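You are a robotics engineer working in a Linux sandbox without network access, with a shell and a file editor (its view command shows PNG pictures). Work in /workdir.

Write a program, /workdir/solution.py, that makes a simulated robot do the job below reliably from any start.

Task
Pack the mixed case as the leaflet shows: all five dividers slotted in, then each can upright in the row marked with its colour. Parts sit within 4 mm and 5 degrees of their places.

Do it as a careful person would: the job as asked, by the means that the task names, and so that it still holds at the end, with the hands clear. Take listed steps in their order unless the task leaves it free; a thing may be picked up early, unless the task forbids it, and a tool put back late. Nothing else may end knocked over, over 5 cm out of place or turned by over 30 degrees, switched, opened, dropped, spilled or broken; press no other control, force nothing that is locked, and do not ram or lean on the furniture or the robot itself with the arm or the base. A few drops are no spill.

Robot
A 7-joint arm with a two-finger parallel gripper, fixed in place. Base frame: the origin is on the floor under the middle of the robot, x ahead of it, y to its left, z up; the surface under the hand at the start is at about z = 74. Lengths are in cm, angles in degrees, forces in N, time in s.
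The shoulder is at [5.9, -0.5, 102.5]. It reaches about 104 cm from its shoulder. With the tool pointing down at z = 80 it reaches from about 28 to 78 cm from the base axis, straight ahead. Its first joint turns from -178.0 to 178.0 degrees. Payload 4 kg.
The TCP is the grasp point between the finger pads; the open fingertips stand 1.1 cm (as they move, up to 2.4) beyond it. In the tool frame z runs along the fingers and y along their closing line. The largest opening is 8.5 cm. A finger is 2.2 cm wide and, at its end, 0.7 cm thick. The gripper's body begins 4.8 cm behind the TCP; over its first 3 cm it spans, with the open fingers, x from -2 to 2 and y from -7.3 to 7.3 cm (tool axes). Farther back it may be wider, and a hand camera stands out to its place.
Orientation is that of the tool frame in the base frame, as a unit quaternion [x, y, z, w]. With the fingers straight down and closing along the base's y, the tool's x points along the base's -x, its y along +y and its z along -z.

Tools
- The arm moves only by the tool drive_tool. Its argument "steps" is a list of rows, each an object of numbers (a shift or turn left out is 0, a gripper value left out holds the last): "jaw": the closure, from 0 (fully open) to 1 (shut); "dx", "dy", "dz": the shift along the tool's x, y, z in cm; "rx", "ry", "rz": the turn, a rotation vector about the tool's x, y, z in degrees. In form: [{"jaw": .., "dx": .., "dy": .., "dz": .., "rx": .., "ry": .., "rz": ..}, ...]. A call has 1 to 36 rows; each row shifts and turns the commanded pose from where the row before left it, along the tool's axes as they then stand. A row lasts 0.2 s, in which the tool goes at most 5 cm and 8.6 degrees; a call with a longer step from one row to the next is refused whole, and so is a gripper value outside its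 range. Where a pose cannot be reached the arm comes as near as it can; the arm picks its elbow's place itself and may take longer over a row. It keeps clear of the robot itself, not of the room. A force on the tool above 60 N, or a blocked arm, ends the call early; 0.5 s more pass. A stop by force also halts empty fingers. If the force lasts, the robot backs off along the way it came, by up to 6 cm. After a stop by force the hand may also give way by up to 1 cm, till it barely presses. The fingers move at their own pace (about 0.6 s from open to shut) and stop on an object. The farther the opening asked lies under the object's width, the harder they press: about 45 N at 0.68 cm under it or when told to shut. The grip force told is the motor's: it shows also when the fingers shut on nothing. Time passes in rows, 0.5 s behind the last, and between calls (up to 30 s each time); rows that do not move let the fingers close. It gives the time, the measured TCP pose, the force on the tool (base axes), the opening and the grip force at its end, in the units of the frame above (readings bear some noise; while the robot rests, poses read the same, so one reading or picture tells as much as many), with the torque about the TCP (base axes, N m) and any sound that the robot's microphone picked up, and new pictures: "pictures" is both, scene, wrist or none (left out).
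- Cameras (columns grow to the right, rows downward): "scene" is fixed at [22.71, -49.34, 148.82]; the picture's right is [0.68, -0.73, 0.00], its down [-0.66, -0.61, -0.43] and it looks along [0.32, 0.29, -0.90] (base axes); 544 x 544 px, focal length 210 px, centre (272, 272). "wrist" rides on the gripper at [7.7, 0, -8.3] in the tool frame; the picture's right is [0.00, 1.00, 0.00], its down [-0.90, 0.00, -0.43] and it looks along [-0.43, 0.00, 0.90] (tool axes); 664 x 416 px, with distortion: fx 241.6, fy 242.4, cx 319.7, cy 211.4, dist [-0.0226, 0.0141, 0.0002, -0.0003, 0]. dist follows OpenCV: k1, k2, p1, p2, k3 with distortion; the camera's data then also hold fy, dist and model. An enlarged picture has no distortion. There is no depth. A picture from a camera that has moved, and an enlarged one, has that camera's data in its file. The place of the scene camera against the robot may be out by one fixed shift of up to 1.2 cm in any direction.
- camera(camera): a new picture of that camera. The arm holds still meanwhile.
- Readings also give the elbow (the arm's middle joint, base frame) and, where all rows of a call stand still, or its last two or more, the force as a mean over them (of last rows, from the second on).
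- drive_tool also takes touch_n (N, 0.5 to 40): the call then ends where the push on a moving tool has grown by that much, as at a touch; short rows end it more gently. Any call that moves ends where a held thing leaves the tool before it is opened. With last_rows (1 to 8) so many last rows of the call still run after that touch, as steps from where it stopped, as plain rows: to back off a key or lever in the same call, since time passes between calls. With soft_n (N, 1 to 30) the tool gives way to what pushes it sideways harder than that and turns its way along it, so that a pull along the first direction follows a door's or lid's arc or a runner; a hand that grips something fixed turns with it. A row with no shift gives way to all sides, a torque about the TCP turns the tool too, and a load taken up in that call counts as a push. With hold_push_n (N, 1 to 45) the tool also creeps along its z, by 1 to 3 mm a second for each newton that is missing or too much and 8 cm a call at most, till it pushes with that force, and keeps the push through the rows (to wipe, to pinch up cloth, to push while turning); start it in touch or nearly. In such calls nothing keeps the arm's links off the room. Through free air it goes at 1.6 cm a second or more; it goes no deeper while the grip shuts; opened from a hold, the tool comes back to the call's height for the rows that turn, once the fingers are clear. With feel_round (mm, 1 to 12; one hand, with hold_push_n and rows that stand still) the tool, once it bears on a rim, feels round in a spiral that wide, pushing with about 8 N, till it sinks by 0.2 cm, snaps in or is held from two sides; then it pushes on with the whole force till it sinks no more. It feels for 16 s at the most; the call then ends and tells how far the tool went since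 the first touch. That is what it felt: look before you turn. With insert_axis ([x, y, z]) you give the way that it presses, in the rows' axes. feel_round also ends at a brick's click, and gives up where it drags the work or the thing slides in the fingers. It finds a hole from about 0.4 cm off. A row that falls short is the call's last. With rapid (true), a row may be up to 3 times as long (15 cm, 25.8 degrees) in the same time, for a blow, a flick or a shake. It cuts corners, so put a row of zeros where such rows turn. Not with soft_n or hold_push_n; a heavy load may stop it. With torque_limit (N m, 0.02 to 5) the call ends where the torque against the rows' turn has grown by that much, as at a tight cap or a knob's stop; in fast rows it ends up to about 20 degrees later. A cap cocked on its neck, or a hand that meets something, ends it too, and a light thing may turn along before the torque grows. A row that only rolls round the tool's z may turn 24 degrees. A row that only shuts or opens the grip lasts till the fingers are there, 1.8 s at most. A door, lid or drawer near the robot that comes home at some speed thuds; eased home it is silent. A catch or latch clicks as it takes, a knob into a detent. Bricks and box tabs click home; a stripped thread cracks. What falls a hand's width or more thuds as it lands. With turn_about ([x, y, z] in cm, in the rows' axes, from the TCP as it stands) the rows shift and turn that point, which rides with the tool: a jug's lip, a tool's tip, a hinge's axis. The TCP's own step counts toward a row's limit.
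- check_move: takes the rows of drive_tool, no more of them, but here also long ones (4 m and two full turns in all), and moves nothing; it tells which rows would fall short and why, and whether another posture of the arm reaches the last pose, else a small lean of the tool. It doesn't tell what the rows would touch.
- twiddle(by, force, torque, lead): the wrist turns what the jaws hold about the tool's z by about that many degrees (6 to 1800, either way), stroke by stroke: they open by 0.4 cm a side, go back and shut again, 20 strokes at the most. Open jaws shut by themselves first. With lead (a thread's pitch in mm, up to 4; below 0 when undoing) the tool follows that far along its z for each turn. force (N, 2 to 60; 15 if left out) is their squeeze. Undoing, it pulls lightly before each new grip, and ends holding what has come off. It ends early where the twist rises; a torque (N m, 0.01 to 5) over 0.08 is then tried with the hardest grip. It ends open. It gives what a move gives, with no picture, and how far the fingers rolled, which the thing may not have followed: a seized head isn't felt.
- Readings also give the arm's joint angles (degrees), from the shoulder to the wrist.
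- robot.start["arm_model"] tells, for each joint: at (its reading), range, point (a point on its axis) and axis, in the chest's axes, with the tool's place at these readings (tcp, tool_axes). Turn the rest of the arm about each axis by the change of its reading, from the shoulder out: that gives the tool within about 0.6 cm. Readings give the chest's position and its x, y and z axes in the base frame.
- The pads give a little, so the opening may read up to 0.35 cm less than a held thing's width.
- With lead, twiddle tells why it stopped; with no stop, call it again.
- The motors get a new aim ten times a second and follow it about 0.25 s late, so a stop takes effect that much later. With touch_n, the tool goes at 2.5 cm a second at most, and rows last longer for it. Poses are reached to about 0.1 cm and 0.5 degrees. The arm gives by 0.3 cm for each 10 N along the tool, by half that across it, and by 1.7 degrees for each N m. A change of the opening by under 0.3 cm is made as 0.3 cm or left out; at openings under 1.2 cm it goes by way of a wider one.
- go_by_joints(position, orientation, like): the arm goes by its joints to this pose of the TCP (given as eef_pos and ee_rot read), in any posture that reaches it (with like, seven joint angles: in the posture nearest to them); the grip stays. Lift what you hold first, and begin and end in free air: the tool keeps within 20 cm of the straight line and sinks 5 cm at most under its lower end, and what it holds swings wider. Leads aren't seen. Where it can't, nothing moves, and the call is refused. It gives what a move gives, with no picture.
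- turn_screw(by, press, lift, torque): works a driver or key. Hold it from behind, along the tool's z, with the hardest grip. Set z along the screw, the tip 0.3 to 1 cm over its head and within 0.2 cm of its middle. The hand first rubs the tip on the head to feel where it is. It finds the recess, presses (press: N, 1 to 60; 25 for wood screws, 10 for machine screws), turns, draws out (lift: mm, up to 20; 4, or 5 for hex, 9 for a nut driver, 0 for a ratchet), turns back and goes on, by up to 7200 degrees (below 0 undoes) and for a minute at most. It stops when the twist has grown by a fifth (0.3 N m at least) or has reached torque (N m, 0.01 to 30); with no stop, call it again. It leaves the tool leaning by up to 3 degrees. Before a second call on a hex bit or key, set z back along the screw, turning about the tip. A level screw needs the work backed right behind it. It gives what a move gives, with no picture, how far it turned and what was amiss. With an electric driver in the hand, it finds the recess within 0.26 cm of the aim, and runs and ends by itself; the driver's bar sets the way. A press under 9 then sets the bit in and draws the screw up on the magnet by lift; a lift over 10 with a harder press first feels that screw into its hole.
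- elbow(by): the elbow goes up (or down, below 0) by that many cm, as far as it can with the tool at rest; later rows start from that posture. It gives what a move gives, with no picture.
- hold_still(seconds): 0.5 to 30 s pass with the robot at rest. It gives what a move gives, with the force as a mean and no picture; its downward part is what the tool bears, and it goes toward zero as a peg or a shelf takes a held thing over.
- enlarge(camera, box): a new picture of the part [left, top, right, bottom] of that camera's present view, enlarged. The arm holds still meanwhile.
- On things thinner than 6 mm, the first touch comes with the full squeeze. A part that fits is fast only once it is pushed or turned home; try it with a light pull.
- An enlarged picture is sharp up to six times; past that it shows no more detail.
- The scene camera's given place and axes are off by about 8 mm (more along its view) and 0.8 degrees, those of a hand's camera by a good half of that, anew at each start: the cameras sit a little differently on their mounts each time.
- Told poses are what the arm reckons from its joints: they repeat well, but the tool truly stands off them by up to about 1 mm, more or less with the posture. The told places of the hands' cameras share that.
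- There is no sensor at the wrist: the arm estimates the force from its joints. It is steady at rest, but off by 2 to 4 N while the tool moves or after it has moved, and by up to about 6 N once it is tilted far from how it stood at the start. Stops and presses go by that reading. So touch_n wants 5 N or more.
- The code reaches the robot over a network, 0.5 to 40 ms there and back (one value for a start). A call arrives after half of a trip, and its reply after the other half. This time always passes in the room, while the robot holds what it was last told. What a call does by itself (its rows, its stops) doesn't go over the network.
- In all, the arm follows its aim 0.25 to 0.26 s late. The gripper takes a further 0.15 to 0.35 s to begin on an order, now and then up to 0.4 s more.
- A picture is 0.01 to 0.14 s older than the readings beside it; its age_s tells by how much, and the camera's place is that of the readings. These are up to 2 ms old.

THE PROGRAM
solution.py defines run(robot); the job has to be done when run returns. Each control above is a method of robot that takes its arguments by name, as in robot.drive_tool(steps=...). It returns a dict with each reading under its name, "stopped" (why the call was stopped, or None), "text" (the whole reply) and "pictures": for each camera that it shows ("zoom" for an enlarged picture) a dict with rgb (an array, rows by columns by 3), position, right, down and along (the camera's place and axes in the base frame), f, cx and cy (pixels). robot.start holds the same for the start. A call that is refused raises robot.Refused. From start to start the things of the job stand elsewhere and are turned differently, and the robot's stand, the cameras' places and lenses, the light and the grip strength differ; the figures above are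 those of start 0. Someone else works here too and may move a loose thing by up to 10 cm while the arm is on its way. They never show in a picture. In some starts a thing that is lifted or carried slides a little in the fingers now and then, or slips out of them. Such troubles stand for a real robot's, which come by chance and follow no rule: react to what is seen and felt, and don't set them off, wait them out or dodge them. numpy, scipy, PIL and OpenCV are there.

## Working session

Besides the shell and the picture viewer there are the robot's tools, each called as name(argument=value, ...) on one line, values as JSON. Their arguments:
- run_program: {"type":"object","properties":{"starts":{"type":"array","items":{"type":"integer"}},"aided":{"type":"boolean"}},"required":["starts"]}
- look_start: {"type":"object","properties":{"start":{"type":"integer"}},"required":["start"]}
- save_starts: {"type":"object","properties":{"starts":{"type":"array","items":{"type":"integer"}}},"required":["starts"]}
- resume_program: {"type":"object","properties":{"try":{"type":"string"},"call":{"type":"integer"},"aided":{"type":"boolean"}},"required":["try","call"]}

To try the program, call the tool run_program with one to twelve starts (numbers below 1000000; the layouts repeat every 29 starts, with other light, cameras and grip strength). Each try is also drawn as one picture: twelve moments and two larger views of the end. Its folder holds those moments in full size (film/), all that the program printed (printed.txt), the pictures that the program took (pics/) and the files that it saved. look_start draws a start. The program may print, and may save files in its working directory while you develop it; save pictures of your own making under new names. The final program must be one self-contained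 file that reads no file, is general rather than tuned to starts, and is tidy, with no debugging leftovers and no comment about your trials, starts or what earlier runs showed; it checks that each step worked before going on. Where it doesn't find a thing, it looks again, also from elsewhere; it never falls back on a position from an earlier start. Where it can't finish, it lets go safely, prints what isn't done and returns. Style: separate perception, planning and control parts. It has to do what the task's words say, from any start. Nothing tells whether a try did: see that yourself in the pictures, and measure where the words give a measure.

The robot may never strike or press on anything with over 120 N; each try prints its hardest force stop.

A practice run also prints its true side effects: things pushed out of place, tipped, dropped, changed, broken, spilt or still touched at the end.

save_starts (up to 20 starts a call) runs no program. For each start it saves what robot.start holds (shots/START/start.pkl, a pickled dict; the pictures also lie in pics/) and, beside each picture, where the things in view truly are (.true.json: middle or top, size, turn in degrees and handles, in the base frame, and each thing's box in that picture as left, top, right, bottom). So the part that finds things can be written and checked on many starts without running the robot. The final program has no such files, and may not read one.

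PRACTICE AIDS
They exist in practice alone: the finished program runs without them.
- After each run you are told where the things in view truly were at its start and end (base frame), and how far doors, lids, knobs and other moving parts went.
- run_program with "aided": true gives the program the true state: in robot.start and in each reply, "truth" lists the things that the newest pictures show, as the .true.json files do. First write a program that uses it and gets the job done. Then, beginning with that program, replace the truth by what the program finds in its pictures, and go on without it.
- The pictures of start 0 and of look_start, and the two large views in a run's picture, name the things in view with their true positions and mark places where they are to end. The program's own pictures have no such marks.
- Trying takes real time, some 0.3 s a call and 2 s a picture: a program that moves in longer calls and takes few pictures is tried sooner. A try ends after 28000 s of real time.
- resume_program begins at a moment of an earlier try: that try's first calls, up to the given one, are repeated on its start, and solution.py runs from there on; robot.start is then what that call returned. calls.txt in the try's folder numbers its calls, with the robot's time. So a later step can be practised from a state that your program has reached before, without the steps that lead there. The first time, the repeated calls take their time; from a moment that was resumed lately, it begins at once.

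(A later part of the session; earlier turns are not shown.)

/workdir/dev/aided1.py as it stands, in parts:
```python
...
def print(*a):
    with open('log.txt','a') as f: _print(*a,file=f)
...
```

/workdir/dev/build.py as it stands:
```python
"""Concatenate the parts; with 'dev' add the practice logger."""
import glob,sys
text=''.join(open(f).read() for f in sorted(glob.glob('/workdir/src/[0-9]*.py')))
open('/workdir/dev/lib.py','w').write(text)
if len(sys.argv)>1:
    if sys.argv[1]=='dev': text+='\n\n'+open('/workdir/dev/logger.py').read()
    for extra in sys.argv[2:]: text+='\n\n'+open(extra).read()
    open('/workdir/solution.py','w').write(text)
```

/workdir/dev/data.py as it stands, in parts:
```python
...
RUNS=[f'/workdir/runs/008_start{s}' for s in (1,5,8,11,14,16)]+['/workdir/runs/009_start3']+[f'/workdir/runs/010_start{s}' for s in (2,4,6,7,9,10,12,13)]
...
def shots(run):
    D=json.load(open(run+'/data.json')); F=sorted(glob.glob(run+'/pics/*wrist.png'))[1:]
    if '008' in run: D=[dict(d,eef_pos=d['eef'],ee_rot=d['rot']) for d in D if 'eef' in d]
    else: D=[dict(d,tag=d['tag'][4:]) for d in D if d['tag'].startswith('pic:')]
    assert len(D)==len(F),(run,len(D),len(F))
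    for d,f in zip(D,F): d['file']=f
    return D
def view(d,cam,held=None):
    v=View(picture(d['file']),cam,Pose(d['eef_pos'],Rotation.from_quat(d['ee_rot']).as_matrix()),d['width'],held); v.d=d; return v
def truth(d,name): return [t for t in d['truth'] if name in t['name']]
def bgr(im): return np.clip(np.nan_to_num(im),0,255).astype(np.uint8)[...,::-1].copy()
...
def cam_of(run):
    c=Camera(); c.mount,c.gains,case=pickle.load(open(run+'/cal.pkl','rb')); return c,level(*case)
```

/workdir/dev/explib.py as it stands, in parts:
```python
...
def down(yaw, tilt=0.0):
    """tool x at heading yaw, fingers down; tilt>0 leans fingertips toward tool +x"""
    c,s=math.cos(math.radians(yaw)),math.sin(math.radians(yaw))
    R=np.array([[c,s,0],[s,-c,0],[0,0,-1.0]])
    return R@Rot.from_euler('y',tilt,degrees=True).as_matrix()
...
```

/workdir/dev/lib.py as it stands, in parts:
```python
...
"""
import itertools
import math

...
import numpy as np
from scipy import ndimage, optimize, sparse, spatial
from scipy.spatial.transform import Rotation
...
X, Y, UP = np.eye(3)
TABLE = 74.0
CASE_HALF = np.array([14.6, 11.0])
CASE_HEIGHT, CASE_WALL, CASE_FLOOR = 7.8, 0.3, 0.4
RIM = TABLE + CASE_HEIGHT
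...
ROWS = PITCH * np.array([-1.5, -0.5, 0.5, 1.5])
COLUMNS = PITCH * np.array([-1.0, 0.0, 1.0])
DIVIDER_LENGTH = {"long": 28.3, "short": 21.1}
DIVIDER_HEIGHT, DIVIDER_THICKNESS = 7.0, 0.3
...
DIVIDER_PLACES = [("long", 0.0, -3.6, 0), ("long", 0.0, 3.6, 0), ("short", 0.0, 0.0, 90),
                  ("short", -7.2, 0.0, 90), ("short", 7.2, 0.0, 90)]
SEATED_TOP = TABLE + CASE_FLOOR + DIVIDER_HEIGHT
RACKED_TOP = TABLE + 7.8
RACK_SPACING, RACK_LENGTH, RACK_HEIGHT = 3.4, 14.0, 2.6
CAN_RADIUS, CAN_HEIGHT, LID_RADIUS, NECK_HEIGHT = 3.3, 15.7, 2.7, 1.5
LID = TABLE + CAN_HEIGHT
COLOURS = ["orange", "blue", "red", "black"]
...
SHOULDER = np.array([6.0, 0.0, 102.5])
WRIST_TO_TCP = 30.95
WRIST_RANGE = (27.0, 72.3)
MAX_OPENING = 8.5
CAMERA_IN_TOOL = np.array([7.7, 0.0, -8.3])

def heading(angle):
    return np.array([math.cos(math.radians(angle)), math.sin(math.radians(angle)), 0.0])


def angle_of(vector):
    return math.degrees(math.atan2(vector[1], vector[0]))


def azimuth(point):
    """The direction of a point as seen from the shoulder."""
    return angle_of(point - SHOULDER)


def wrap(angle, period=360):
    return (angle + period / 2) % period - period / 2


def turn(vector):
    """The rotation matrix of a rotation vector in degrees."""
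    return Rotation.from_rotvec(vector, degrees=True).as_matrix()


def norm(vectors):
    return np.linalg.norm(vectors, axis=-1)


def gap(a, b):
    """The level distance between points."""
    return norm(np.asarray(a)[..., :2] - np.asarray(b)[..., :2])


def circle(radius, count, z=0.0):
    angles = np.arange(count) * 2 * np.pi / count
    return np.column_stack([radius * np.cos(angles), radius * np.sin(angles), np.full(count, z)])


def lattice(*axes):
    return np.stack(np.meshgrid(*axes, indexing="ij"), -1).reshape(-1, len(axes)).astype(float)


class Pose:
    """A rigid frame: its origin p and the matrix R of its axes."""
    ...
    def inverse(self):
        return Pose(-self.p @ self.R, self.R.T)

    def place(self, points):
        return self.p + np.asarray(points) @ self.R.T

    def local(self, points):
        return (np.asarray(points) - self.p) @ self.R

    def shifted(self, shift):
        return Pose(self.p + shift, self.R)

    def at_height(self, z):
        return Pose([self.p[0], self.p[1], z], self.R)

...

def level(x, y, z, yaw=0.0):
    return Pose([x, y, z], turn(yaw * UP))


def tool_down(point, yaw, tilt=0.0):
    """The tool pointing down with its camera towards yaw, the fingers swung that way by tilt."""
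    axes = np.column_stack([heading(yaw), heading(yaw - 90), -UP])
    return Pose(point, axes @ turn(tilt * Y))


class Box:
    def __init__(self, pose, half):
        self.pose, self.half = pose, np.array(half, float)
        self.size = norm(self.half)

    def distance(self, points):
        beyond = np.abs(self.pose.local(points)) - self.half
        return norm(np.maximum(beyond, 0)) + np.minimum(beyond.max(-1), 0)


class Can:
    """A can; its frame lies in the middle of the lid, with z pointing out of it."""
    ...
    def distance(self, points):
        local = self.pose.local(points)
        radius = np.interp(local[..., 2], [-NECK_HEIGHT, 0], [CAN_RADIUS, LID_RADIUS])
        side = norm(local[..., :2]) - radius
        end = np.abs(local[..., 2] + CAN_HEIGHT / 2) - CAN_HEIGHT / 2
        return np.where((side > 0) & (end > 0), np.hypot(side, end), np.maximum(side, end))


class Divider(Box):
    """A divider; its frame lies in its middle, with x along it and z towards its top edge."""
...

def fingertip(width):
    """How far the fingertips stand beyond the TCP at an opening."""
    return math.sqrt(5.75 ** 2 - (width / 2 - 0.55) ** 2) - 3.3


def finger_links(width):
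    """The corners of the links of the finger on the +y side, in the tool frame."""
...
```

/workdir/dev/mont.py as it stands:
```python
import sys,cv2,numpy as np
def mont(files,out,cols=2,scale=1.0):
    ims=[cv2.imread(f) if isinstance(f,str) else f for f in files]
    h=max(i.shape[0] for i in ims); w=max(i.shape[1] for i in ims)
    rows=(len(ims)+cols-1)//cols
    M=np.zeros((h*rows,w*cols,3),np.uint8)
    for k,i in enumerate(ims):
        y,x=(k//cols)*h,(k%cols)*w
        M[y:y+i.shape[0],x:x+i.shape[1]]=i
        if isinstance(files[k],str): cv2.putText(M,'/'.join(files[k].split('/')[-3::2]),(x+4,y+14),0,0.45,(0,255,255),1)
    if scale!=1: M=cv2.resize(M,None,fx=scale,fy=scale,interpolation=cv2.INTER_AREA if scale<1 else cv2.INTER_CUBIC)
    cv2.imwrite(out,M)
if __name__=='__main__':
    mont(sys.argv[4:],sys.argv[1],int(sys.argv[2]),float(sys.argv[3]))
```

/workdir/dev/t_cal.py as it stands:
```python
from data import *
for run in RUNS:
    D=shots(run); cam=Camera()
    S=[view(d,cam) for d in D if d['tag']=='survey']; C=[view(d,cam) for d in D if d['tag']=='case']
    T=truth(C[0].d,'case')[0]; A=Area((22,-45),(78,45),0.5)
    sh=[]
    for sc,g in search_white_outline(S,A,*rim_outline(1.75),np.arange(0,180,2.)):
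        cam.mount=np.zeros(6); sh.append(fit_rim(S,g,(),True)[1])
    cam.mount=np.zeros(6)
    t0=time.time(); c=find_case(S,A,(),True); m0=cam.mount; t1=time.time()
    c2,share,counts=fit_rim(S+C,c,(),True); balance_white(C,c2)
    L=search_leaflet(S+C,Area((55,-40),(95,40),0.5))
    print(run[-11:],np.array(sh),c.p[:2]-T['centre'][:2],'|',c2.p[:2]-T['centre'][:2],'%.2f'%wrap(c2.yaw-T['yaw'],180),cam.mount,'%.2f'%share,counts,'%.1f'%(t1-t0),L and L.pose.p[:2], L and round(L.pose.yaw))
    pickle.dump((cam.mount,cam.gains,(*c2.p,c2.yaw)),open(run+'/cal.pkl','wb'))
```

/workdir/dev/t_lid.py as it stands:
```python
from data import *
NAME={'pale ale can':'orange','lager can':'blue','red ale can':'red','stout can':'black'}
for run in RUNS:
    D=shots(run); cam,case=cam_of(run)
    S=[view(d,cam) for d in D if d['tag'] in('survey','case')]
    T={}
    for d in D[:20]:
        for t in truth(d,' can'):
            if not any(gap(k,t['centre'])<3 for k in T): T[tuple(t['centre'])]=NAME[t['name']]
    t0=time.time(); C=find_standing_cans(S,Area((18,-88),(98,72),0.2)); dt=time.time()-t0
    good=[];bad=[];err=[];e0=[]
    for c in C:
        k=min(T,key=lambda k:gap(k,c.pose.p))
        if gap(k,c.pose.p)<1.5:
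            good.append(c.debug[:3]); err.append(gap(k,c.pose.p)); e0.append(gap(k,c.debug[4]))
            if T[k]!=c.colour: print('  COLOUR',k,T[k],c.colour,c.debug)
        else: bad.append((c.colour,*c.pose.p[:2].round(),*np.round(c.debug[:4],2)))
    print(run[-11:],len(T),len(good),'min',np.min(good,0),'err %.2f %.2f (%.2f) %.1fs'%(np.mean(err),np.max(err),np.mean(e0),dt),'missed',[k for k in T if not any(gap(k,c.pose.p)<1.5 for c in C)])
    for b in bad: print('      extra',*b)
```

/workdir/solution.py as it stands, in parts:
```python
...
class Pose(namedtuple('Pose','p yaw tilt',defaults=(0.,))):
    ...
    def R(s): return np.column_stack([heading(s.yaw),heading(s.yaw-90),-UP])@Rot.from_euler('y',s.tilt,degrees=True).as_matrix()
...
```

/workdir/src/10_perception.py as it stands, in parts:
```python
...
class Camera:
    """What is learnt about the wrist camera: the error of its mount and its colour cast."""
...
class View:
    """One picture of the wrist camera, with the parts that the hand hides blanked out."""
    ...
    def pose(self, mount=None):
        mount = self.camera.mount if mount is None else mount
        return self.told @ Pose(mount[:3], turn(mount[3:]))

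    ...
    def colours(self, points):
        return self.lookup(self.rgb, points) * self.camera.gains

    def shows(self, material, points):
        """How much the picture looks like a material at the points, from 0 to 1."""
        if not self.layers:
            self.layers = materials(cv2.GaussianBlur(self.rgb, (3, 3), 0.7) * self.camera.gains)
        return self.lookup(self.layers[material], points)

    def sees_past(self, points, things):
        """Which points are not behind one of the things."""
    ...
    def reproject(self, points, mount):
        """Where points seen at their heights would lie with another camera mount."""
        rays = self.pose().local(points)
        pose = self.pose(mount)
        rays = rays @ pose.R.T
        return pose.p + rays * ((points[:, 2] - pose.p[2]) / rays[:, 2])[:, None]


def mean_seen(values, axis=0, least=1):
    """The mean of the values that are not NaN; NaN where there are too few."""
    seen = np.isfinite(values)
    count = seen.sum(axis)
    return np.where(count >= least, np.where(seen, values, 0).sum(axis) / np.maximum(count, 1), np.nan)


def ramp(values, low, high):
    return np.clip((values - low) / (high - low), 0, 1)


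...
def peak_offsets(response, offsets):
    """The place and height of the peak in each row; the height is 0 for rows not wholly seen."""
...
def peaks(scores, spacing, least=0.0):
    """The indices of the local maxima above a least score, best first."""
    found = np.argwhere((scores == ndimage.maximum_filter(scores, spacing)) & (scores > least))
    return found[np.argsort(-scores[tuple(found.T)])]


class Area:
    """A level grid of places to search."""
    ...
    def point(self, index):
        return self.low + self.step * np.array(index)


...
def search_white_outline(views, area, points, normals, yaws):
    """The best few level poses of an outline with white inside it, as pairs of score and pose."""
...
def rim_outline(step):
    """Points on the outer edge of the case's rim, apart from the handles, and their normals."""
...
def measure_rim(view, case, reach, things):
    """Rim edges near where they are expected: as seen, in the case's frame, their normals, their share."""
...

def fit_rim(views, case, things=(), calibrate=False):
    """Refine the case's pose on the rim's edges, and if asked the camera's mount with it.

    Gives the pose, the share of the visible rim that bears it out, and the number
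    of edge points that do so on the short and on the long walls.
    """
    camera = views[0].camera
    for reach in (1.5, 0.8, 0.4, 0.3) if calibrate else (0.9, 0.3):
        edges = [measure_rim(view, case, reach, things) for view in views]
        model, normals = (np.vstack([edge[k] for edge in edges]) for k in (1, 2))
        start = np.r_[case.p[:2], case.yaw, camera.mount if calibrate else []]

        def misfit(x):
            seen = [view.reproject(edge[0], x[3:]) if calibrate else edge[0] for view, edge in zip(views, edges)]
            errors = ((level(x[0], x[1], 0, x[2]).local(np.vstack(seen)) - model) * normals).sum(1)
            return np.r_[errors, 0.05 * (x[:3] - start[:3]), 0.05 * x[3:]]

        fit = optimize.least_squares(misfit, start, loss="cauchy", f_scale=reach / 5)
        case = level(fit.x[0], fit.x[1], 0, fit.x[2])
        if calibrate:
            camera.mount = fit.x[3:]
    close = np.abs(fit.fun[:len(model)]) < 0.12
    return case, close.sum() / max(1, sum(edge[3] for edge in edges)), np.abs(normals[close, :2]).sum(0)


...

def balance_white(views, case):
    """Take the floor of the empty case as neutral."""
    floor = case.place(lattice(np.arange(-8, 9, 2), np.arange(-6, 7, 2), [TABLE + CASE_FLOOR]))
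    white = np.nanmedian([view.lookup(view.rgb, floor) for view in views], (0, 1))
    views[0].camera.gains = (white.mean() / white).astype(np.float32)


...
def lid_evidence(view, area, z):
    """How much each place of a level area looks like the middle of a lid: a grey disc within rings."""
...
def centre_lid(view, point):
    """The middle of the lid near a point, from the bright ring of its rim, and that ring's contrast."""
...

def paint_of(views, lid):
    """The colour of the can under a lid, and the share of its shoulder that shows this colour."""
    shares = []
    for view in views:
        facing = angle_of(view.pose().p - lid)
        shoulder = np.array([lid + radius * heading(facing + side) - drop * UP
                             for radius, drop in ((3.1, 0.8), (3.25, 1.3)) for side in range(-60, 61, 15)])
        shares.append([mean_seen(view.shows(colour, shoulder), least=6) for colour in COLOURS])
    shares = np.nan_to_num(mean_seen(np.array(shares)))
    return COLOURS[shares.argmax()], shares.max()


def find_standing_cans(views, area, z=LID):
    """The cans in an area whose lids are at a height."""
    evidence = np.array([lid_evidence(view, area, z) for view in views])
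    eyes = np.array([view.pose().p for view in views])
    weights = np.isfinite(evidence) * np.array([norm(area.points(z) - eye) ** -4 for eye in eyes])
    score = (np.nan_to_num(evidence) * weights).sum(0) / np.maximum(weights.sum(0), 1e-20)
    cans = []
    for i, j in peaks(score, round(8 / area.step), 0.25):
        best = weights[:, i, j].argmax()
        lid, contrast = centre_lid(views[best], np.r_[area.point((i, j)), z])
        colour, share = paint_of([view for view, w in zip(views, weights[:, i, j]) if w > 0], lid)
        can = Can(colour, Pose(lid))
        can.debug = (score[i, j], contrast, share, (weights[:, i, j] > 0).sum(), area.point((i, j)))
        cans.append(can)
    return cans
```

View /tmp/m.png

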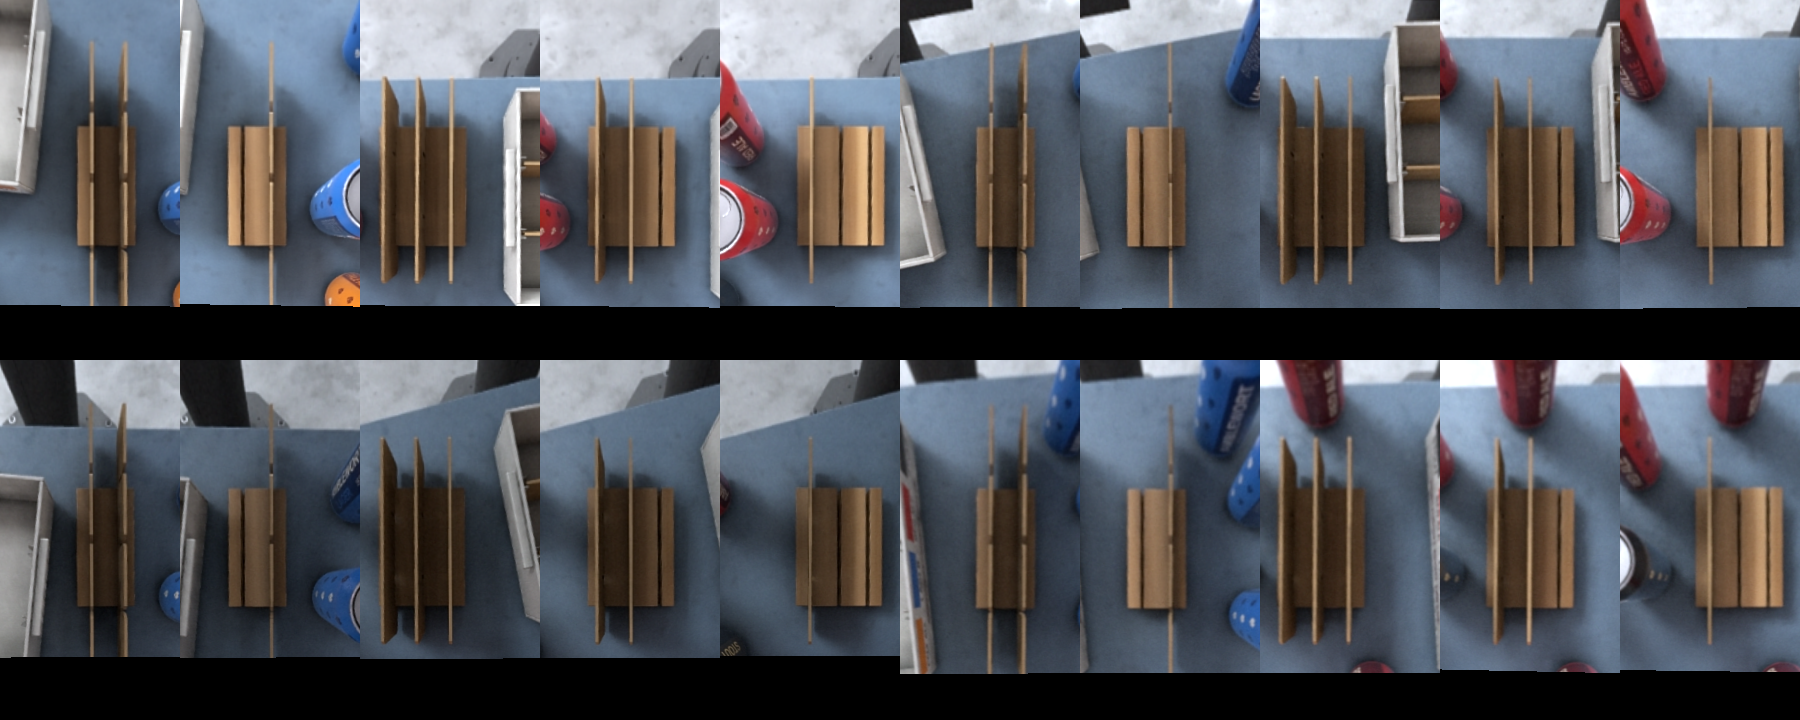

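```bash
cd /workdir/dev; cat > t5.py <<'E'
from data import *
ims=[]
for run in (RUNS[7],RUNS[11],RUNS[14],RUNS[6]):
    D=shots(run); cam,case=cam_of(run)
    for side in (-1,1):
        best=None
        P=case.place(lattice(np.arange(-16,16,0.05),[side*11.0],np.arange(83,73,-0.05))).reshape(640,200,3).transpose(1,0,2)
        for d in D:
            if d['tag'] not in('can','rack','survey','case'): continue
            v=view(d,cam); e=case.local(v.pose().p); q=(side*e[1]-11)/norm(e-[0,side*11,78])**2
            c=v.colours(P); q*=np.isfinite(c).mean()**3
            if best is None or q>best[0]: best=(q,c,e)
        im=bgr(best[1]*1.3)
        for z in range(74,83,2): cv2.putText(im,str(z),(0,int((83-z)/0.05)+4),0,0.35,(0,255,255))
        for u in range(-14,15,2): cv2.putText(im,'|%d'%u,(int((u+16)/0.05),196),0,0.35,(0,255,255))
        ims.append(im); print(run[-10:],side,best[2],round(case.yaw))
mont(ims,'/tmp/m.png',2)
E
rm -f /tmp/m.png; python3 t5.py
```

```text
010_start2 -1 [ -1.   -25.76 106.52] 89
010_start2 1 [ 53.3    5.41 106.69] 89
010_start9 -1 [-20.89 -25.24 104.89] 86
010_start9 1 [ 41.65  11.99 128.17] 86
10_start13 -1 [-14.41 -30.29 106.75] 1
10_start13 1 [ -6.37  35.12 106.63] 1
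009_start3 -1 [  2.4  -26.78 110.08] 4
009_start3 1 [ 13.4   21.43 110.18] 4
```

View /tmp/m.png

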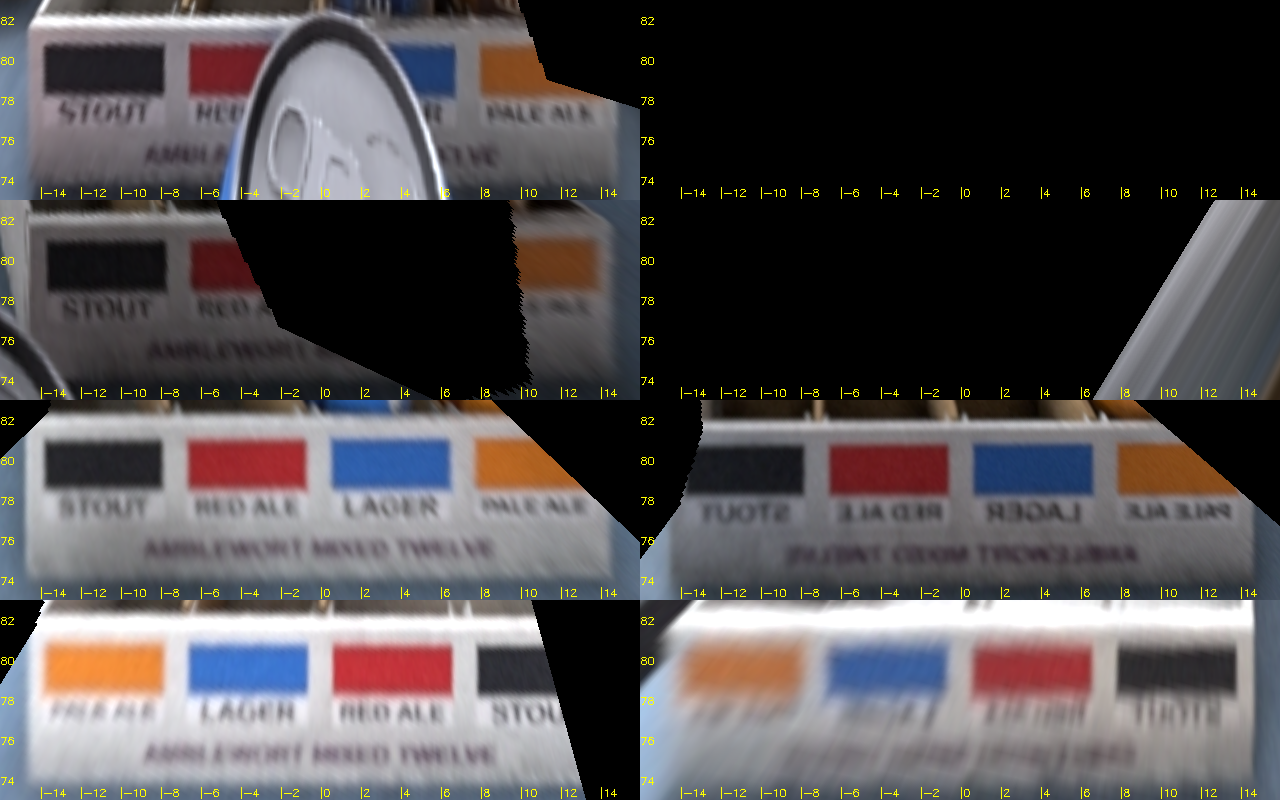

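```bash
cd /workdir/dev; python3 - <<'E'
p='/workdir/src/10_perception.py'; s=open(p).read()
a=s.index('def paint_of')
s=s[:a]+'''def paint_of(views, lid):
    """The colour of the can under a lid, and the share of its shoulder that shows this colour."""
    shares, weights = [], []
    for view in views:
        towards = view.pose().p - lid
        shoulder = np.array([lid + radius * heading(angle_of(towards) + side) - drop * UP
                             for radius, drop in ((3.0, 0.7), (3.15, 1.2)) for side in range(-60, 61, 15)])
        share = np.array([mean_seen(view.shows(colour, shoulder), least=6) for colour in COLOURS])
        shares.append(np.nan_to_num(share))
        weights.append(np.isfinite(share[0]) * np.clip(gap(towards, 0 * UP) / towards[2], 0.05, 0.5) + 1e-6)
    shares = np.average(shares, 0, weights)
    return COLOURS[shares.argmax()], shares.max()


def find_standing_cans(views, area, z=LID):
    """The cans in an area whose lids are at a height."""
    evidence = np.array([lid_evidence(view, area, z) for view in views])
    weights = np.isfinite(evidence) * np.array([norm(area.points(z) - view.pose().p) ** -4 for view in views])
    score = (np.nan_to_num(evidence) * weights).sum(0) / np.maximum(weights.sum(0), 1e-20)
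    cans = []
    for i, j in peaks(score, round(8 / area.step), 0.28):
        lid, contrast = centre_lid(views[weights[:, i, j].argmax()], np.r_[area.point((i, j)), z])
        colour, share = paint_of([view for view, weight in zip(views, weights[:, i, j]) if weight > 0], lid)
        if share > 0.2 and score[i, j] + contrast + share > 1.05:
            cans.append(Can(colour, Pose(lid)))
            cans[-1].debug = (score[i, j], contrast, share, (weights[:, i, j] > 0).sum(), area.point((i, j)))
    return cans


def read_labels(views, case, things):
    """The colour marked on the walls for each row of the case, or None if they are not made out."""
    votes = np.full((len(views), 2, len(ROWS), len(COLOURS)), np.nan)
    for (k, view), (n, side), (row, u) in itertools.product(enumerate(views), enumerate((-1, 1)), enumerate(ROWS)):
        eye = case.local(view.pose().p)
        if side * eye[1] - CASE_HALF[1] > 0.25 * (eye[2] - RIM):
            patch = case.place(lattice(u + np.arange(-2, 2.1), [side * CASE_HALF[1]], RIM - np.array([1.9, 2.6])))
            patch = patch[view.sees_past(patch, things)]
            votes[k, n, row] = [mean_seen(view.shows(colour, patch), least=4) for colour in COLOURS]
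    votes = np.nan_to_num(mean_seen(votes.reshape(-1, len(ROWS), len(COLOURS))))
    rows, colours = optimize.linear_sum_assignment(-votes)
    return [COLOURS[k] for k in colours] if (votes[rows, colours] > 0.45).sum() >= 3 else None


# ---- Standing dividers -------------------------------------------------------

def warmth(colours):
    return np.log((colours[..., 0] + 10) / (colours[..., 2] + 10))


def edge_evidence(left, middle, right):
    """How much three colours in a row look like a divider's top edge: browner or lighter than its sides."""
    lighter = np.log((middle[..., 0] + 10) / (np.maximum(left[..., 0], right[..., 0]) + 10))
    browner = warmth(middle) - np.maximum(warmth(left), warmth(right))
    brown = ramp(warmth(middle), -0.05, 0.15) * ramp(warmth(middle), 1.0, 0.8)
    return brown * np.tanh(np.maximum(0, np.maximum(lighter / 0.25, browner / 0.3)))


def trace_top_edge(views, line, half_length):
    """Refine a level frame whose x axis lies near a divider's top edge; gives it and the share seen."""
    stations, offsets = np.arange(-half_length, half_length + 0.01, 0.25), np.arange(-1.2, 1.21, 0.04)
    for _ in range(2):
        points = line.place(lattice(stations, offsets, [0])).reshape(len(stations), -1, 3)
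        strips = [view.colours(points) for view in views]
        response = mean_seen(np.array([edge_evidence(c[:, :-20], c[:, 10:-10], c[:, 20:]) for c in strips]))
        response = ndimage.gaussian_filter1d(response, 2.5, mode="nearest")
        found, strength = peak_offsets(response, offsets[10:-10])
        fit = optimize.least_squares(lambda x: strength * (x[0] + x[1] * stations - found), [0, 0],
                                     loss="cauchy", f_scale=0.06)
        line = line @ level(0, fit.x[0], 0, math.degrees(math.atan(fit.x[1])))
    close = (strength > 0.2) & (np.abs(fit.x[0] + fit.x[1] * stations - found) < 0.15)
    return line, close.sum() / max(20, np.isfinite(response).all(1).sum())


def measure_divider(views, line):
    """The standing divider whose top edge lies near a frame's x axis, or None."""
    line, share = trace_top_edge(views, line, 10)
    stations = np.arange(-22, 22, 0.05)
    points = line.place(lattice(stations, [-0.7, 0, 0.7], [0])).reshape(-1, 3, 3)
    strips = np.clip([warmth(view.colours(points)) for view in views], -0.5, 0.6)
    presence = mean_seen(strips[..., 1] - strips[..., ::2].min(-1))
    rise = np.nan_to_num(ndimage.gaussian_filter1d(presence, 7, order=1, mode="nearest")) / 0.05
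    options = []
    for kind, slack in itertools.product(DIVIDER_LENGTH, np.arange(0.2, 1.4, 0.1)):
        span = round((DIVIDER_LENGTH[kind] - slack) / 0.05)
        ends = np.sqrt(np.maximum(rise[:-span], 0) * np.maximum(-rise[span:], 0))
        options.append((ends.max(), kind, stations[ends.argmax()] + span * 0.05 / 2))
    sharpness, kind, middle = max(options)
    if share < 0.5 or sharpness < 0.15:
        return None
    line, _ = trace_top_edge(views, line @ Pose(middle * X), DIVIDER_LENGTH[kind] / 2 - 1)
    divider = Divider(kind, line.shifted(-DIVIDER_HEIGHT / 2 * UP))
    divider.debug = share, sharpness
    return divider


def find_standing_dividers(views, area, yaws):
    """The dividers that stand in their racks within an area."""
    points = area.points(RACKED_TOP)
    mosaic = mean_seen(np.array([view.colours(points) for view in views])).astype(np.float32)
    reach = round(10 / area.step)
    score, direction = np.zeros(area.shape), np.zeros(area.shape)
    for yaw in yaws:
        side = np.round(0.55 * heading(yaw + 90)[:2] / area.step).astype(int)
        evidence = edge_evidence(np.roll(mosaic, side, (0, 1)), mosaic, np.roll(mosaic, -side, (0, 1)))
        end = np.round(reach * heading(yaw)[1::-1]).astype(int)
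        kernel = cv2.line(np.zeros((2 * reach + 1,) * 2, np.float32), reach - end, reach + end, 1)
        total = cv2.filter2D(np.nan_to_num(evidence), -1, kernel / kernel.sum(), borderType=cv2.BORDER_CONSTANT)
        direction[total > score] = yaw
        score = np.maximum(score, total)
    dividers = []
    for i, j in peaks(score, round(2.5 / area.step), 0.22)[:40]:
        if all(divider.distance(points[i, j]) > 1.5 for divider in dividers):
            divider = measure_divider(views, level(*points[i, j], direction[i, j]))
            if divider and all(other.distance(divider.pose.p) > 1.5 for other in dividers):
                divider.debug += (score[i, j],)
                dividers.append(divider)
    return dividers
'''
open(p,'w').write(s)
E
cat > t_div.py <<'E'
from data import *
def rep(c,T):
    t=min(T,key=lambda t:gap(t['centre'],c.pose.p)); f=level(*t['centre'],t['yaw']); e=f.local(c.pose.p)
    return '%s%s[%.2f %.2f %.1f|%s]'%(c.kind[0],'' if t['name'][0]==c.kind[0] else '!!',e[0],e[1],wrap(c.pose.yaw-t['yaw'],180),' '.join('%.1f'%x for x in c.debug))
for run in RUNS:
    D=shots(run); cam,case=cam_of(run)
    S=[view(d,cam) for d in D if d['tag'] in('survey','case')]
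    T=truth([d for d in D if d['tag']=='case'][2],'divider')
    t0=time.time(); C=find_standing_dividers(S,Area((20,-60),(80,55),0.2),np.arange(0,180,2)); dt=time.time()-t0
    print(run[-11:],len(T),'%.1fs'%dt,*[rep(c,T) for c in C])
    out=[]
    for d in D:
        if d['tag']=='rack':
            t=min(truth(d,'divider'),key=lambda t:gap(t['centre'],d['eef_pos']))
            c=measure_divider([view(d,cam)],level(t['centre'][0]+0.5,t['centre'][1]+0.3,81.8,t['yaw']+1.5)); out.append(rep(c,[t]) if c else 'None')
    if out: print('      close',*out)
E
python3 t_div.py; python3 t_lid.py | grep -v "extra black .* 0.[5-9][0-9]* [1-9].0$"
```

```text
/008_start1 5 1.3s s[0.20 0.19 0.1|1.0 0.3 0.9] s[0.20 0.19 0.1|1.0 0.4 0.9] l[0.09 0.09 0.2|0.9 0.5 0.8] s[0.05 0.17 0.2|1.0 0.4 0.8] l[0.11 0.06 0.3|0.7 0.4 0.5]
/008_start5 5 1.2s s[0.10 0.07 0.3|1.0 0.3 0.9] l[-0.05 0.03 -0.7|0.9 0.5 0.9] l[0.00 0.03 -0.6|0.9 0.5 0.7] s[0.05 0.10 0.3|1.0 0.4 0.7] s[-0.05 0.03 0.1|0.9 0.4 0.7]
/008_start8 5 1.2s s[-0.11 0.02 0.4|1.0 0.2 0.9] s[-0.05 -0.03 0.3|1.0 0.4 0.9] l[0.00 -0.11 0.1|0.9 0.4 0.8] s[-0.10 0.08 0.4|1.0 0.3 0.8] l[-0.00 -0.12 -0.0|0.9 0.5 0.8]
008_start11 5 1.2s s[-0.11 0.11 0.4|1.0 0.2 1.0] s[-0.04 0.13 0.3|1.0 0.4 0.9] l[0.10 -0.07 -0.2|0.9 0.5 0.8] l[0.10 -0.07 -0.2|0.9 0.5 0.7] s[-0.92 0.07 0.5|1.0 0.2 0.7] s[12.98 -10.62 -62.2|0.5 0.2 0.3]
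008_start14 5 1.3s s[0.15 0.03 -0.4|1.0 0.3 0.9] l[0.15 0.01 0.5|0.9 0.5 0.8] s[0.15 0.05 -0.4|1.0 0.3 0.8] s[0.81 0.01 -0.5|0.9 0.2 0.8] l[0.11 -0.01 0.3|0.8 0.4 0.6]
008_start16 5 1.5s s[-0.19 0.10 0.2|1.0 0.2 0.9] s[0.11 0.10 0.1|1.0 0.4 0.9] l[0.15 0.05 -0.0|0.9 0.5 0.9] s[-0.29 0.12 0.2|1.0 0.3 0.8] l[-0.00 0.01 -0.1|0.9 0.4 0.7]
/009_start3 5 1.1s s[0.15 0.03 0.4|1.0 0.4 0.9] s[0.20 0.02 0.3|1.0 0.4 0.9] l[0.05 -0.10 0.2|0.9 0.4 0.8] s[0.10 0.06 0.5|1.0 0.4 0.8] l[0.05 -0.09 0.2|0.7 0.5 0.5]
      close None None s[0.12 -0.09 0.3|1.0 0.5] s[0.11 -0.06 0.2|1.0 0.5] s[0.11 0.03 -0.2|1.0 0.5]
/010_start2 5 1.3s s[-0.05 0.07 -0.2|1.0 0.4 0.9] l[-0.19 0.06 -0.0|0.9 0.5 0.9] s[-0.05 0.09 -0.3|1.0 0.4 0.8] s[-0.20 0.07 -0.1|1.0 0.4 0.8] l[-0.31 0.06 -0.1|0.9 0.4 0.6]
      close None None s[0.05 0.07 -0.2|1.0 0.6] s[0.05 0.07 -0.2|1.0 0.5] s[0.00 0.08 -0.1|1.0 0.6]
/010_start4 5 1.1s s[0.00 -0.03 0.2|1.0 0.3 0.9] s[-0.00 -0.02 -0.2|1.0 0.2 0.8] s[0.05 -0.01 0.2|1.0 0.4 0.8] l[0.03 -0.11 -0.1|0.9 0.5 0.7] l[0.03 -0.23 -0.2|0.9 0.5 0.5]
      close None None s[0.01 -0.13 -0.0|1.0 0.5] s[0.06 -0.07 0.0|1.0 0.5] s[0.11 -0.16 0.2|1.0 0.5]
/010_start6 5 1.1s s[-0.09 -0.12 0.3|1.0 0.3 0.9] s[-0.09 -0.17 0.3|1.0 0.5 0.9] s[-0.14 -0.11 0.4|0.9 0.3 0.8] l[-0.05 -0.13 0.1|0.9 0.5 0.8] l[-0.05 -0.12 0.1|0.9 0.5 0.7]
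      close None None s[0.10 -0.10 0.2|1.0 0.6] s[0.15 -0.10 0.3|1.0 0.6] s[0.10 -0.10 0.3|1.0 0.6]
/010_start7 5 1.5s s[-0.15 -0.06 -0.0|1.0 0.3 1.0] s[-0.05 -0.04 0.0|1.0 0.3 1.0] s[-0.05 -0.10 -0.0|1.0 0.5 0.9] l[0.09 -0.02 -0.2|0.9 0.5 0.8] l[0.08 0.01 -0.6|0.8 0.4 0.6]
      close None None s[0.01 -0.04 -0.0|1.0 0.5] s[0.06 -0.01 0.3|1.0 0.5] s[0.06 0.00 0.3|1.0 0.5]
/010_start9 5 1.2s s[-0.11 0.12 0.3|1.0 0.3 1.0] s[-0.13 0.11 0.3|1.0 0.4 0.9] s[0.00 0.11 0.3|1.0 0.4 0.8] s!![3.65 0.13 0.4|0.9 0.4 0.8] l[0.15 0.09 0.4|0.9 0.4 0.6]
      close None None s[0.02 -0.04 0.3|1.0 0.6] s[0.02 0.04 0.1|1.0 0.5] s[-0.08 -0.02 -0.2|0.9 0.5]
010_start10 5 0.9s s[0.04 0.10 0.0|1.0 0.4 0.9] l[-0.05 0.05 -0.2|0.9 0.5 0.9] s[-0.20 0.10 0.1|1.0 0.3 0.9] s[0.05 0.09 0.0|1.0 0.3 0.8] l[0.10 0.05 -0.1|0.9 0.4 0.8]
      close None None s[0.19 0.04 -0.2|1.0 0.5] s[0.09 -0.02 -0.1|1.0 0.5] s[0.23 0.08 0.2|1.0 0.5]
010_start12 5 1.1s s[-0.04 0.15 0.1|1.0 0.3 1.0] s[0.01 0.16 0.1|1.0 0.3 0.9] s[-0.04 0.13 0.2|1.0 0.3 0.8] l[-0.00 -0.03 0.0|0.9 0.6 0.8] l[0.10 0.00 -0.1|0.8 0.4 0.6]
      close None None s[0.22 0.04 0.1|1.0 0.5] s[0.12 0.01 -0.3|1.0 0.5] s[0.07 -0.01 -0.4|1.0 0.5]
010_start13 5 1.0s s[0.10 0.06 -0.1|1.0 0.3 1.0] l!![-3.55 0.08 -0.3|1.0 0.2 0.9] s[0.15 0.09 -0.1|1.0 0.4 0.9] l[0.21 0.02 -0.2|0.9 0.4 0.8]
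      close None None s[0.00 -0.15 -0.3|1.0 0.5] s[0.05 -0.06 -0.5|1.0 0.5] s[0.06 -0.10 0.1|1.0 0.5]
/008_start1 10 9 min [0.57 0.23 0.79] err 0.15 0.31 (0.39) 1.8s missed [(34.2, 40.8, 81.8)]
/008_start5 10 10 min [0.62 0.38 0.69] err 0.18 0.27 (0.24) 1.5s missed []
/008_start8 10 10 min [0.58 0.25 0.68] err 0.12 0.23 (0.25) 1.6s missed []
008_start11 10 10 min [0.65 0.36 0.76] err 0.15 0.21 (0.30) 1.6s missed []
008_start14 10 10 min [0.42 0.09 0.77] err 0.16 0.50 (0.40) 1.6s missed []
008_start16 10 10 min [0.38 0.12 0.33] err 0.11 0.23 (0.30) 1.6s missed []
/009_start3 10 10 min [0.64 0.17 0.88] err 0.10 0.18 (0.33) 1.3s missed []
/010_start2 10 10 min [0.67 0.32 0.27] err 0.18 0.25 (0.29) 1.3s missed []
/010_start4 10 10 min [0.32 0.16 0.75] err 0.14 0.20 (0.43) 1.4s missed []
/010_start6 10 10 min [0.48 0.25 0.73] err 0.11 0.18 (0.28) 1.4s missed []
/010_start7 10 10 min [0.66 0.14 0.69] err 0.12 0.33 (0.21) 1.4s missed []
/010_start9 10 10 min [0.57 0.21 0.81] err 0.08 0.15 (0.22) 1.3s missed []
010_start10 10 10 min [0.6  0.21 0.88] err 0.13 0.21 (0.28) 1.3s missed []
010_start12 10 10 min [0.63 0.2  0.55] err 0.08 0.13 (0.31) 1.3s missed []
010_start13 10 10 min [0.63 0.16 0.32] err 0.07 0.13 (0.39) 1.3s missed []
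```

```bash
cd /workdir; python3 - <<'E'
p='/workdir/src/10_perception.py'; s=open(p).read()
a=s.index('def measure_divider'); b=s.index('def find_standing_dividers')
s=s[:a]+'''def measure_divider(views, line):
    """The standing divider whose top edge lies near a frame's x axis, or None."""
    line, share = trace_top_edge(views, line, 10)
    step = 0.05
    stations = np.arange(-22, 22, step)
    points = line.place(lattice(stations, [-0.6, 0, 0.6], [0])).reshape(-1, 3, 3)
    strips = np.moveaxis([view.colours(points) for view in views], 2, 0)
    covered = np.cumsum(np.nan_to_num(mean_seen(edge_evidence(*strips)) - 0.3)) * step
    left, middle, right = np.clip(warmth(strips), -0.5, 0.6)
    presence = mean_seen(middle - np.minimum(left, right))
    rise = np.nan_to_num(ndimage.gaussian_filter1d(presence, 7, order=1, mode="nearest")) / step
    options = []
    for kind, chamfers in itertools.product(DIVIDER_LENGTH, np.arange(0.2, 1.4, 0.1)):
        span = round((DIVIDER_LENGTH[kind] - chamfers) / step)
        ends = np.sqrt(np.maximum(rise[:-span], 0) * np.maximum(-rise[span:], 0))
        score = ends + 0.15 * (covered[span:] - covered[:-span])
        best = score.argmax()
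        options.append((score[best], ends[best], kind, stations[best] + span * step / 2))
    _, sharpness, kind, centre = max(options)
    if share < 0.6 or sharpness < 0.12:
        return None
    line, _ = trace_top_edge(views, line @ Pose(centre * X), DIVIDER_LENGTH[kind] / 2 - 1)
    divider = Divider(kind, line.shifted(-DIVIDER_HEIGHT / 2 * UP))
    divider.debug = share, sharpness  # dev
    return divider


def is_seated(views, divider):
    """Whether the views show a top edge where that of the divider should be."""
    expected = divider.pose @ Pose(DIVIDER_HEIGHT / 2 * UP)
    line, share = trace_top_edge(views, expected, divider.half[0] - 1.5)
    ends = expected.local(line.place(np.outer([-1, 1], divider.half[0] * X)))
    log("  seated?", ends[:, 1], round(share, 2))  # dev
    return share > 0.55 and np.abs(ends[:, 1]).max() < 0.4


'''+s[b:]
s=s.replace("                divider.debug += (score[i, j],)\n","                divider.debug += (score[i, j],)  # dev\n")
a=s.index('def find_standing_cans'); b=s.index('def read_labels')
s=s[:a]+'''def find_standing_cans(views, area, case):
    """The cans that stand on the table or in the case within an area; an unsure colour is None."""
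    points = area.points(LID + CASE_FLOOR / 2)
    evidence = np.array([lid_evidence(view, area, LID + CASE_FLOOR / 2) for view in views])
    weights = np.isfinite(evidence) * np.array([norm(points - view.pose().p) ** -4 for view in views])
    score = (np.nan_to_num(evidence) * weights).sum(0) / np.maximum(weights.sum(0), 1e-20)
    cans = []
    for i, j in peaks(score, round(8 / area.step), 0.28):
        guess = np.r_[points[i, j, :2], LID + CASE_FLOOR * over_case(case, points[i, j])]
        lid, contrast = centre_lid(views[weights[:, i, j].argmax()], guess)
        colour, share = paint_of([view for view, weight in zip(views, weights[:, i, j]) if weight > 0], lid)
        if score[i, j] + contrast > 0.8 or (share > 0.4 and score[i, j] + contrast + share > 1.05):
            cans.append(Can(colour if share > 0.2 else None, Pose(lid)))
            cans[-1].debug = (score[i, j], contrast, share, (weights[:, i, j] > 0).sum(), guess)  # dev
    return cans


'''+s[b:]
a=s.index('def fit_rim'); b=s.index('def balance_white')
s=s[:a]+'''def measure_lids(views, case, cans):
    """The lids of packed cans as seen and in the case's frame, and how many should have been seen."""
    seen, model, visible = [], [], 0
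    for view, can in itertools.product(views, cans):
        expected = case.place(can.pose.p)
        if np.isfinite(view.colours(expected + circle(3.3, 12))).all():
            visible += 1
            lid, contrast = centre_lid(view, expected)
            if contrast > 0.25:
                seen.append(lid)
                model.append(can.pose.p)
    return np.reshape(seen, (-1, 3)), np.reshape(model, (-1, 3)), visible


def fit_case(views, case, packed=(), others=(), calibrate=False):
    """Refine the case's pose on its rim and on the lids of its cans, and if asked the camera's mount.

    The packed cans are given in the case's frame. Gives the pose and the share of the
    visible features that bear it out, which is 0 if these are too few to fix it.
    """
    camera = views[0].camera
    lids, cells, lids_visible = measure_lids(views, case, packed)
    for reach in (1.5, 0.8, 0.4, 0.3) if calibrate else (0.9, 0.3):
        things = [can.at(case @ can.pose) for can in packed] + list(others)
        edges = [measure_rim(view, case, reach, things) for view in views]
        model, normals = (np.vstack([edge[k] for edge in edges]) for k in (1, 2))
        start = np.r_[case.p[:2], case.yaw, camera.mount if calibrate else []]

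        def misfit(x):
            pose = level(x[0], x[1], 0, x[2])
            seen = [view.reproject(edge[0], x[3:]) if calibrate else edge[0] for view, edge in zip(views, edges)]
            return np.r_[((pose.local(np.vstack(seen)) - model) * normals).sum(1),
                         0.5 * np.tile((pose.local(lids) - cells)[:, :2].ravel(), 4),
                         0.05 * (x[:3] - start[:3]), 0.05 * x[3:]]

        fit = optimize.least_squares(misfit, start, loss="cauchy", f_scale=reach / 5)
        case = level(fit.x[0], fit.x[1], 0, fit.x[2])
        if calibrate:
            camera.mount = fit.x[3:]
    on_rim = np.abs(fit.fun[:len(model)]) < 0.12
    on_lids = 10 * (gap(case.local(lids), cells) < 0.45).sum()
    log("  case", case.p[:2], round(case.yaw, 2), "rim", np.abs(normals[on_rim, :2]).sum(0), sum(edge[3] for edge in edges), "lids", on_lids // 10, lids_visible)  # dev
    if np.abs(normals[on_rim, :2]).sum(0).min() + on_lids < 8:
        return case, 0.0
    return case, (on_rim.sum() + on_lids) / (sum(edge[3] for edge in edges) + 10 * lids_visible)


def find_case(views, area, yaws, packed=(), calibrate=False):
    """Search an area for the case and give its pose, or None."""
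    camera = views[0].camera
    mount, best = camera.mount, (0.55, None, camera.mount)
    for _, guess in search_white_outline(views, area, *rim_outline(1.75), yaws):
        camera.mount = mount
        pose, share = fit_case(views, guess, packed, calibrate=calibrate)
        if share > best[0]:
            best = share, pose, camera.mount
    camera.mount = best[2]
    return best[1]


'''+s[b:]
open(p,'w').write(s)

p='/workdir/src/00_geometry.py'; s=open(p).read()
s=s.replace("import itertools\n","import functools\nimport itertools\n").replace("ndimage, optimize, sparse, spatial","ndimage, optimize, spatial")
s=s.replace("WRIST_TO_TCP = 30.95\nWRIST_RANGE = (27.0, 72.3)","UPPER_ARM, FOREARM, WRIST_TO_TCP = 42.1, 31.4, 30.95\nWRIST_RANGE = (25.0, 72.3)")
s=s.replace("CAMERA_IN_TOOL = np.array([7.7, 0.0, -8.3])","CAMERA_IN_TOOL, CAMERA_PITCH = np.array([7.7, 0.0, -8.3]), 25.5")
a=s.index('class Box'); b=s.index('def fingertip')
s=s[:a]+'''def over_case(case, point, margin=0.0):
    return bool((np.abs(case.local(point)[:2]) < CASE_HALF + margin).all())


class Box:
    def __init__(self, pose, half):
        self.pose, self.half = pose, np.array(half, float)
        self.outline = lattice([-1, 1], [-1, 1], [-1, 1]) * self.half

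    def distance(self, points):
        beyond = np.abs(self.pose.local(points)) - self.half
        return norm(np.maximum(beyond, 0)) + np.minimum(beyond.max(-1), 0)


class Can:
    """A can; its frame lies in the middle of the lid, with z pointing out of it."""

    outline = np.vstack([circle(LID_RADIUS, 16)] + [
        circle(CAN_RADIUS, 16, z) for z in np.linspace(-NECK_HEIGHT, -CAN_HEIGHT, 5)])

    def __init__(self, colour, pose):
        self.colour, self.pose, self.name = colour, pose, f"{colour} can"

    def at(self, pose):
        return Can(self.colour, pose)

    @property
    def middle(self):
        return self.pose.place(-CAN_HEIGHT / 2 * UP)

    @property
    def standing(self):
        return self.pose.R[2, 2] > 0.999 and self.pose.p[2] < LID + 1

    def distance(self, points):
        local = self.pose.local(points)
        radius = np.interp(local[..., 2], [-NECK_HEIGHT, 0], [CAN_RADIUS, LID_RADIUS])
        side = norm(local[..., :2]) - radius
        end = np.abs(local[..., 2] + CAN_HEIGHT / 2) - CAN_HEIGHT / 2
        return np.where((side > 0) & (end > 0), np.hypot(side, end), np.maximum(side, end))


class Divider(Box):
    """A divider; its frame lies in its middle, with x along it and z towards its top edge."""

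    def __init__(self, kind, pose):
        super().__init__(pose, [DIVIDER_LENGTH[kind] / 2, DIVIDER_THICKNESS / 2, DIVIDER_HEIGHT / 2])
        self.kind, self.name, self.middle = kind, f"{kind} divider", pose.p
        self.outline = lattice(np.linspace(-1, 1, 15), [0], [-1, 0, 1]) * self.half

    def at(self, pose):
        return Divider(self.kind, pose)

    @property
    def standing(self):
        return self.pose.R[2, 2] > 0.99999


'''+s[b:]
open(p,'w').write(s)
E
cat > src/20_planning.py <<'E'


# =============================================================================
# Planning
# =============================================================================

class Place:
    """Where one part belongs: the part in the case's frame, and whether it is there."""

    def __init__(self, part):
        self.part, self.done = part, False

    def thing(self, case):
        return self.part.at(case @ self.part.pose)


class World:
    """What is known about the things on the table."""

    def __init__(self):
        self.case = self.leaflet = None
        self.racks, self.loose = {}, []
        self.places = [Place(Divider(kind, level(x, y, SEATED_TOP - DIVIDER_HEIGHT / 2, yaw)))
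                       for kind, x, y, yaw in DIVIDER_PLACES]
        self.footprints = np.zeros((0, 2))

    def add_cells(self, labels):
        for colour, column in itertools.product(COLOURS, COLUMNS):
            self.places.append(Place(Can(colour, level(ROWS[labels.index(colour)], column, LID + CASE_FLOOR))))

    def packed_cans(self):
        return [place.part for place in self.places if place.done and isinstance(place.part, Can)]

    def case_solids(self):
        (x, y), z, wall = CASE_HALF, CASE_HEIGHT / 2, CASE_WALL / 2
        boxes = [((0, 0, TABLE), (x, y, CASE_FLOOR))]
        for side in (-1, 1):
            boxes += [((side * (x - wall), 0, TABLE + z), (wall, y, z)),
                      ((0, side * (y - wall), TABLE + z), (x, wall, z)),
                      ((side * (x + 0.5), 0, RIM - 0.8), (0.5, 5, 0.6))]
        return [Box(self.case @ Pose(middle), half) for middle, half in boxes]

    def solids(self, without=None):
        fixed = self.case_solids() + list(self.racks.values()) + [self.leaflet] * bool(self.leaflet)
        return (fixed + [place.thing(self.case) for place in self.places if place.done]
                + [thing for thing in self.loose if thing is not without])

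    def note_table(self):
        """Remember where things stand: the table reaches at least that far."""
        standing = [thing for thing in self.loose if isinstance(thing, Can) and thing.standing]
        points = [solid.pose.place(solid.outline)[:, :2] for solid in standing + self.case_solids()[:1]]
        points = np.vstack([self.footprints] + points)
        self.footprints = points[spatial.ConvexHull(points).vertices]

    def table_points(self, step, margin):
        """A grid of points that surely lie on the table."""
        grid = lattice(*(np.arange(side.min(), side.max(), step) for side in self.footprints.T))
        sides = spatial.ConvexHull(self.footprints).equations
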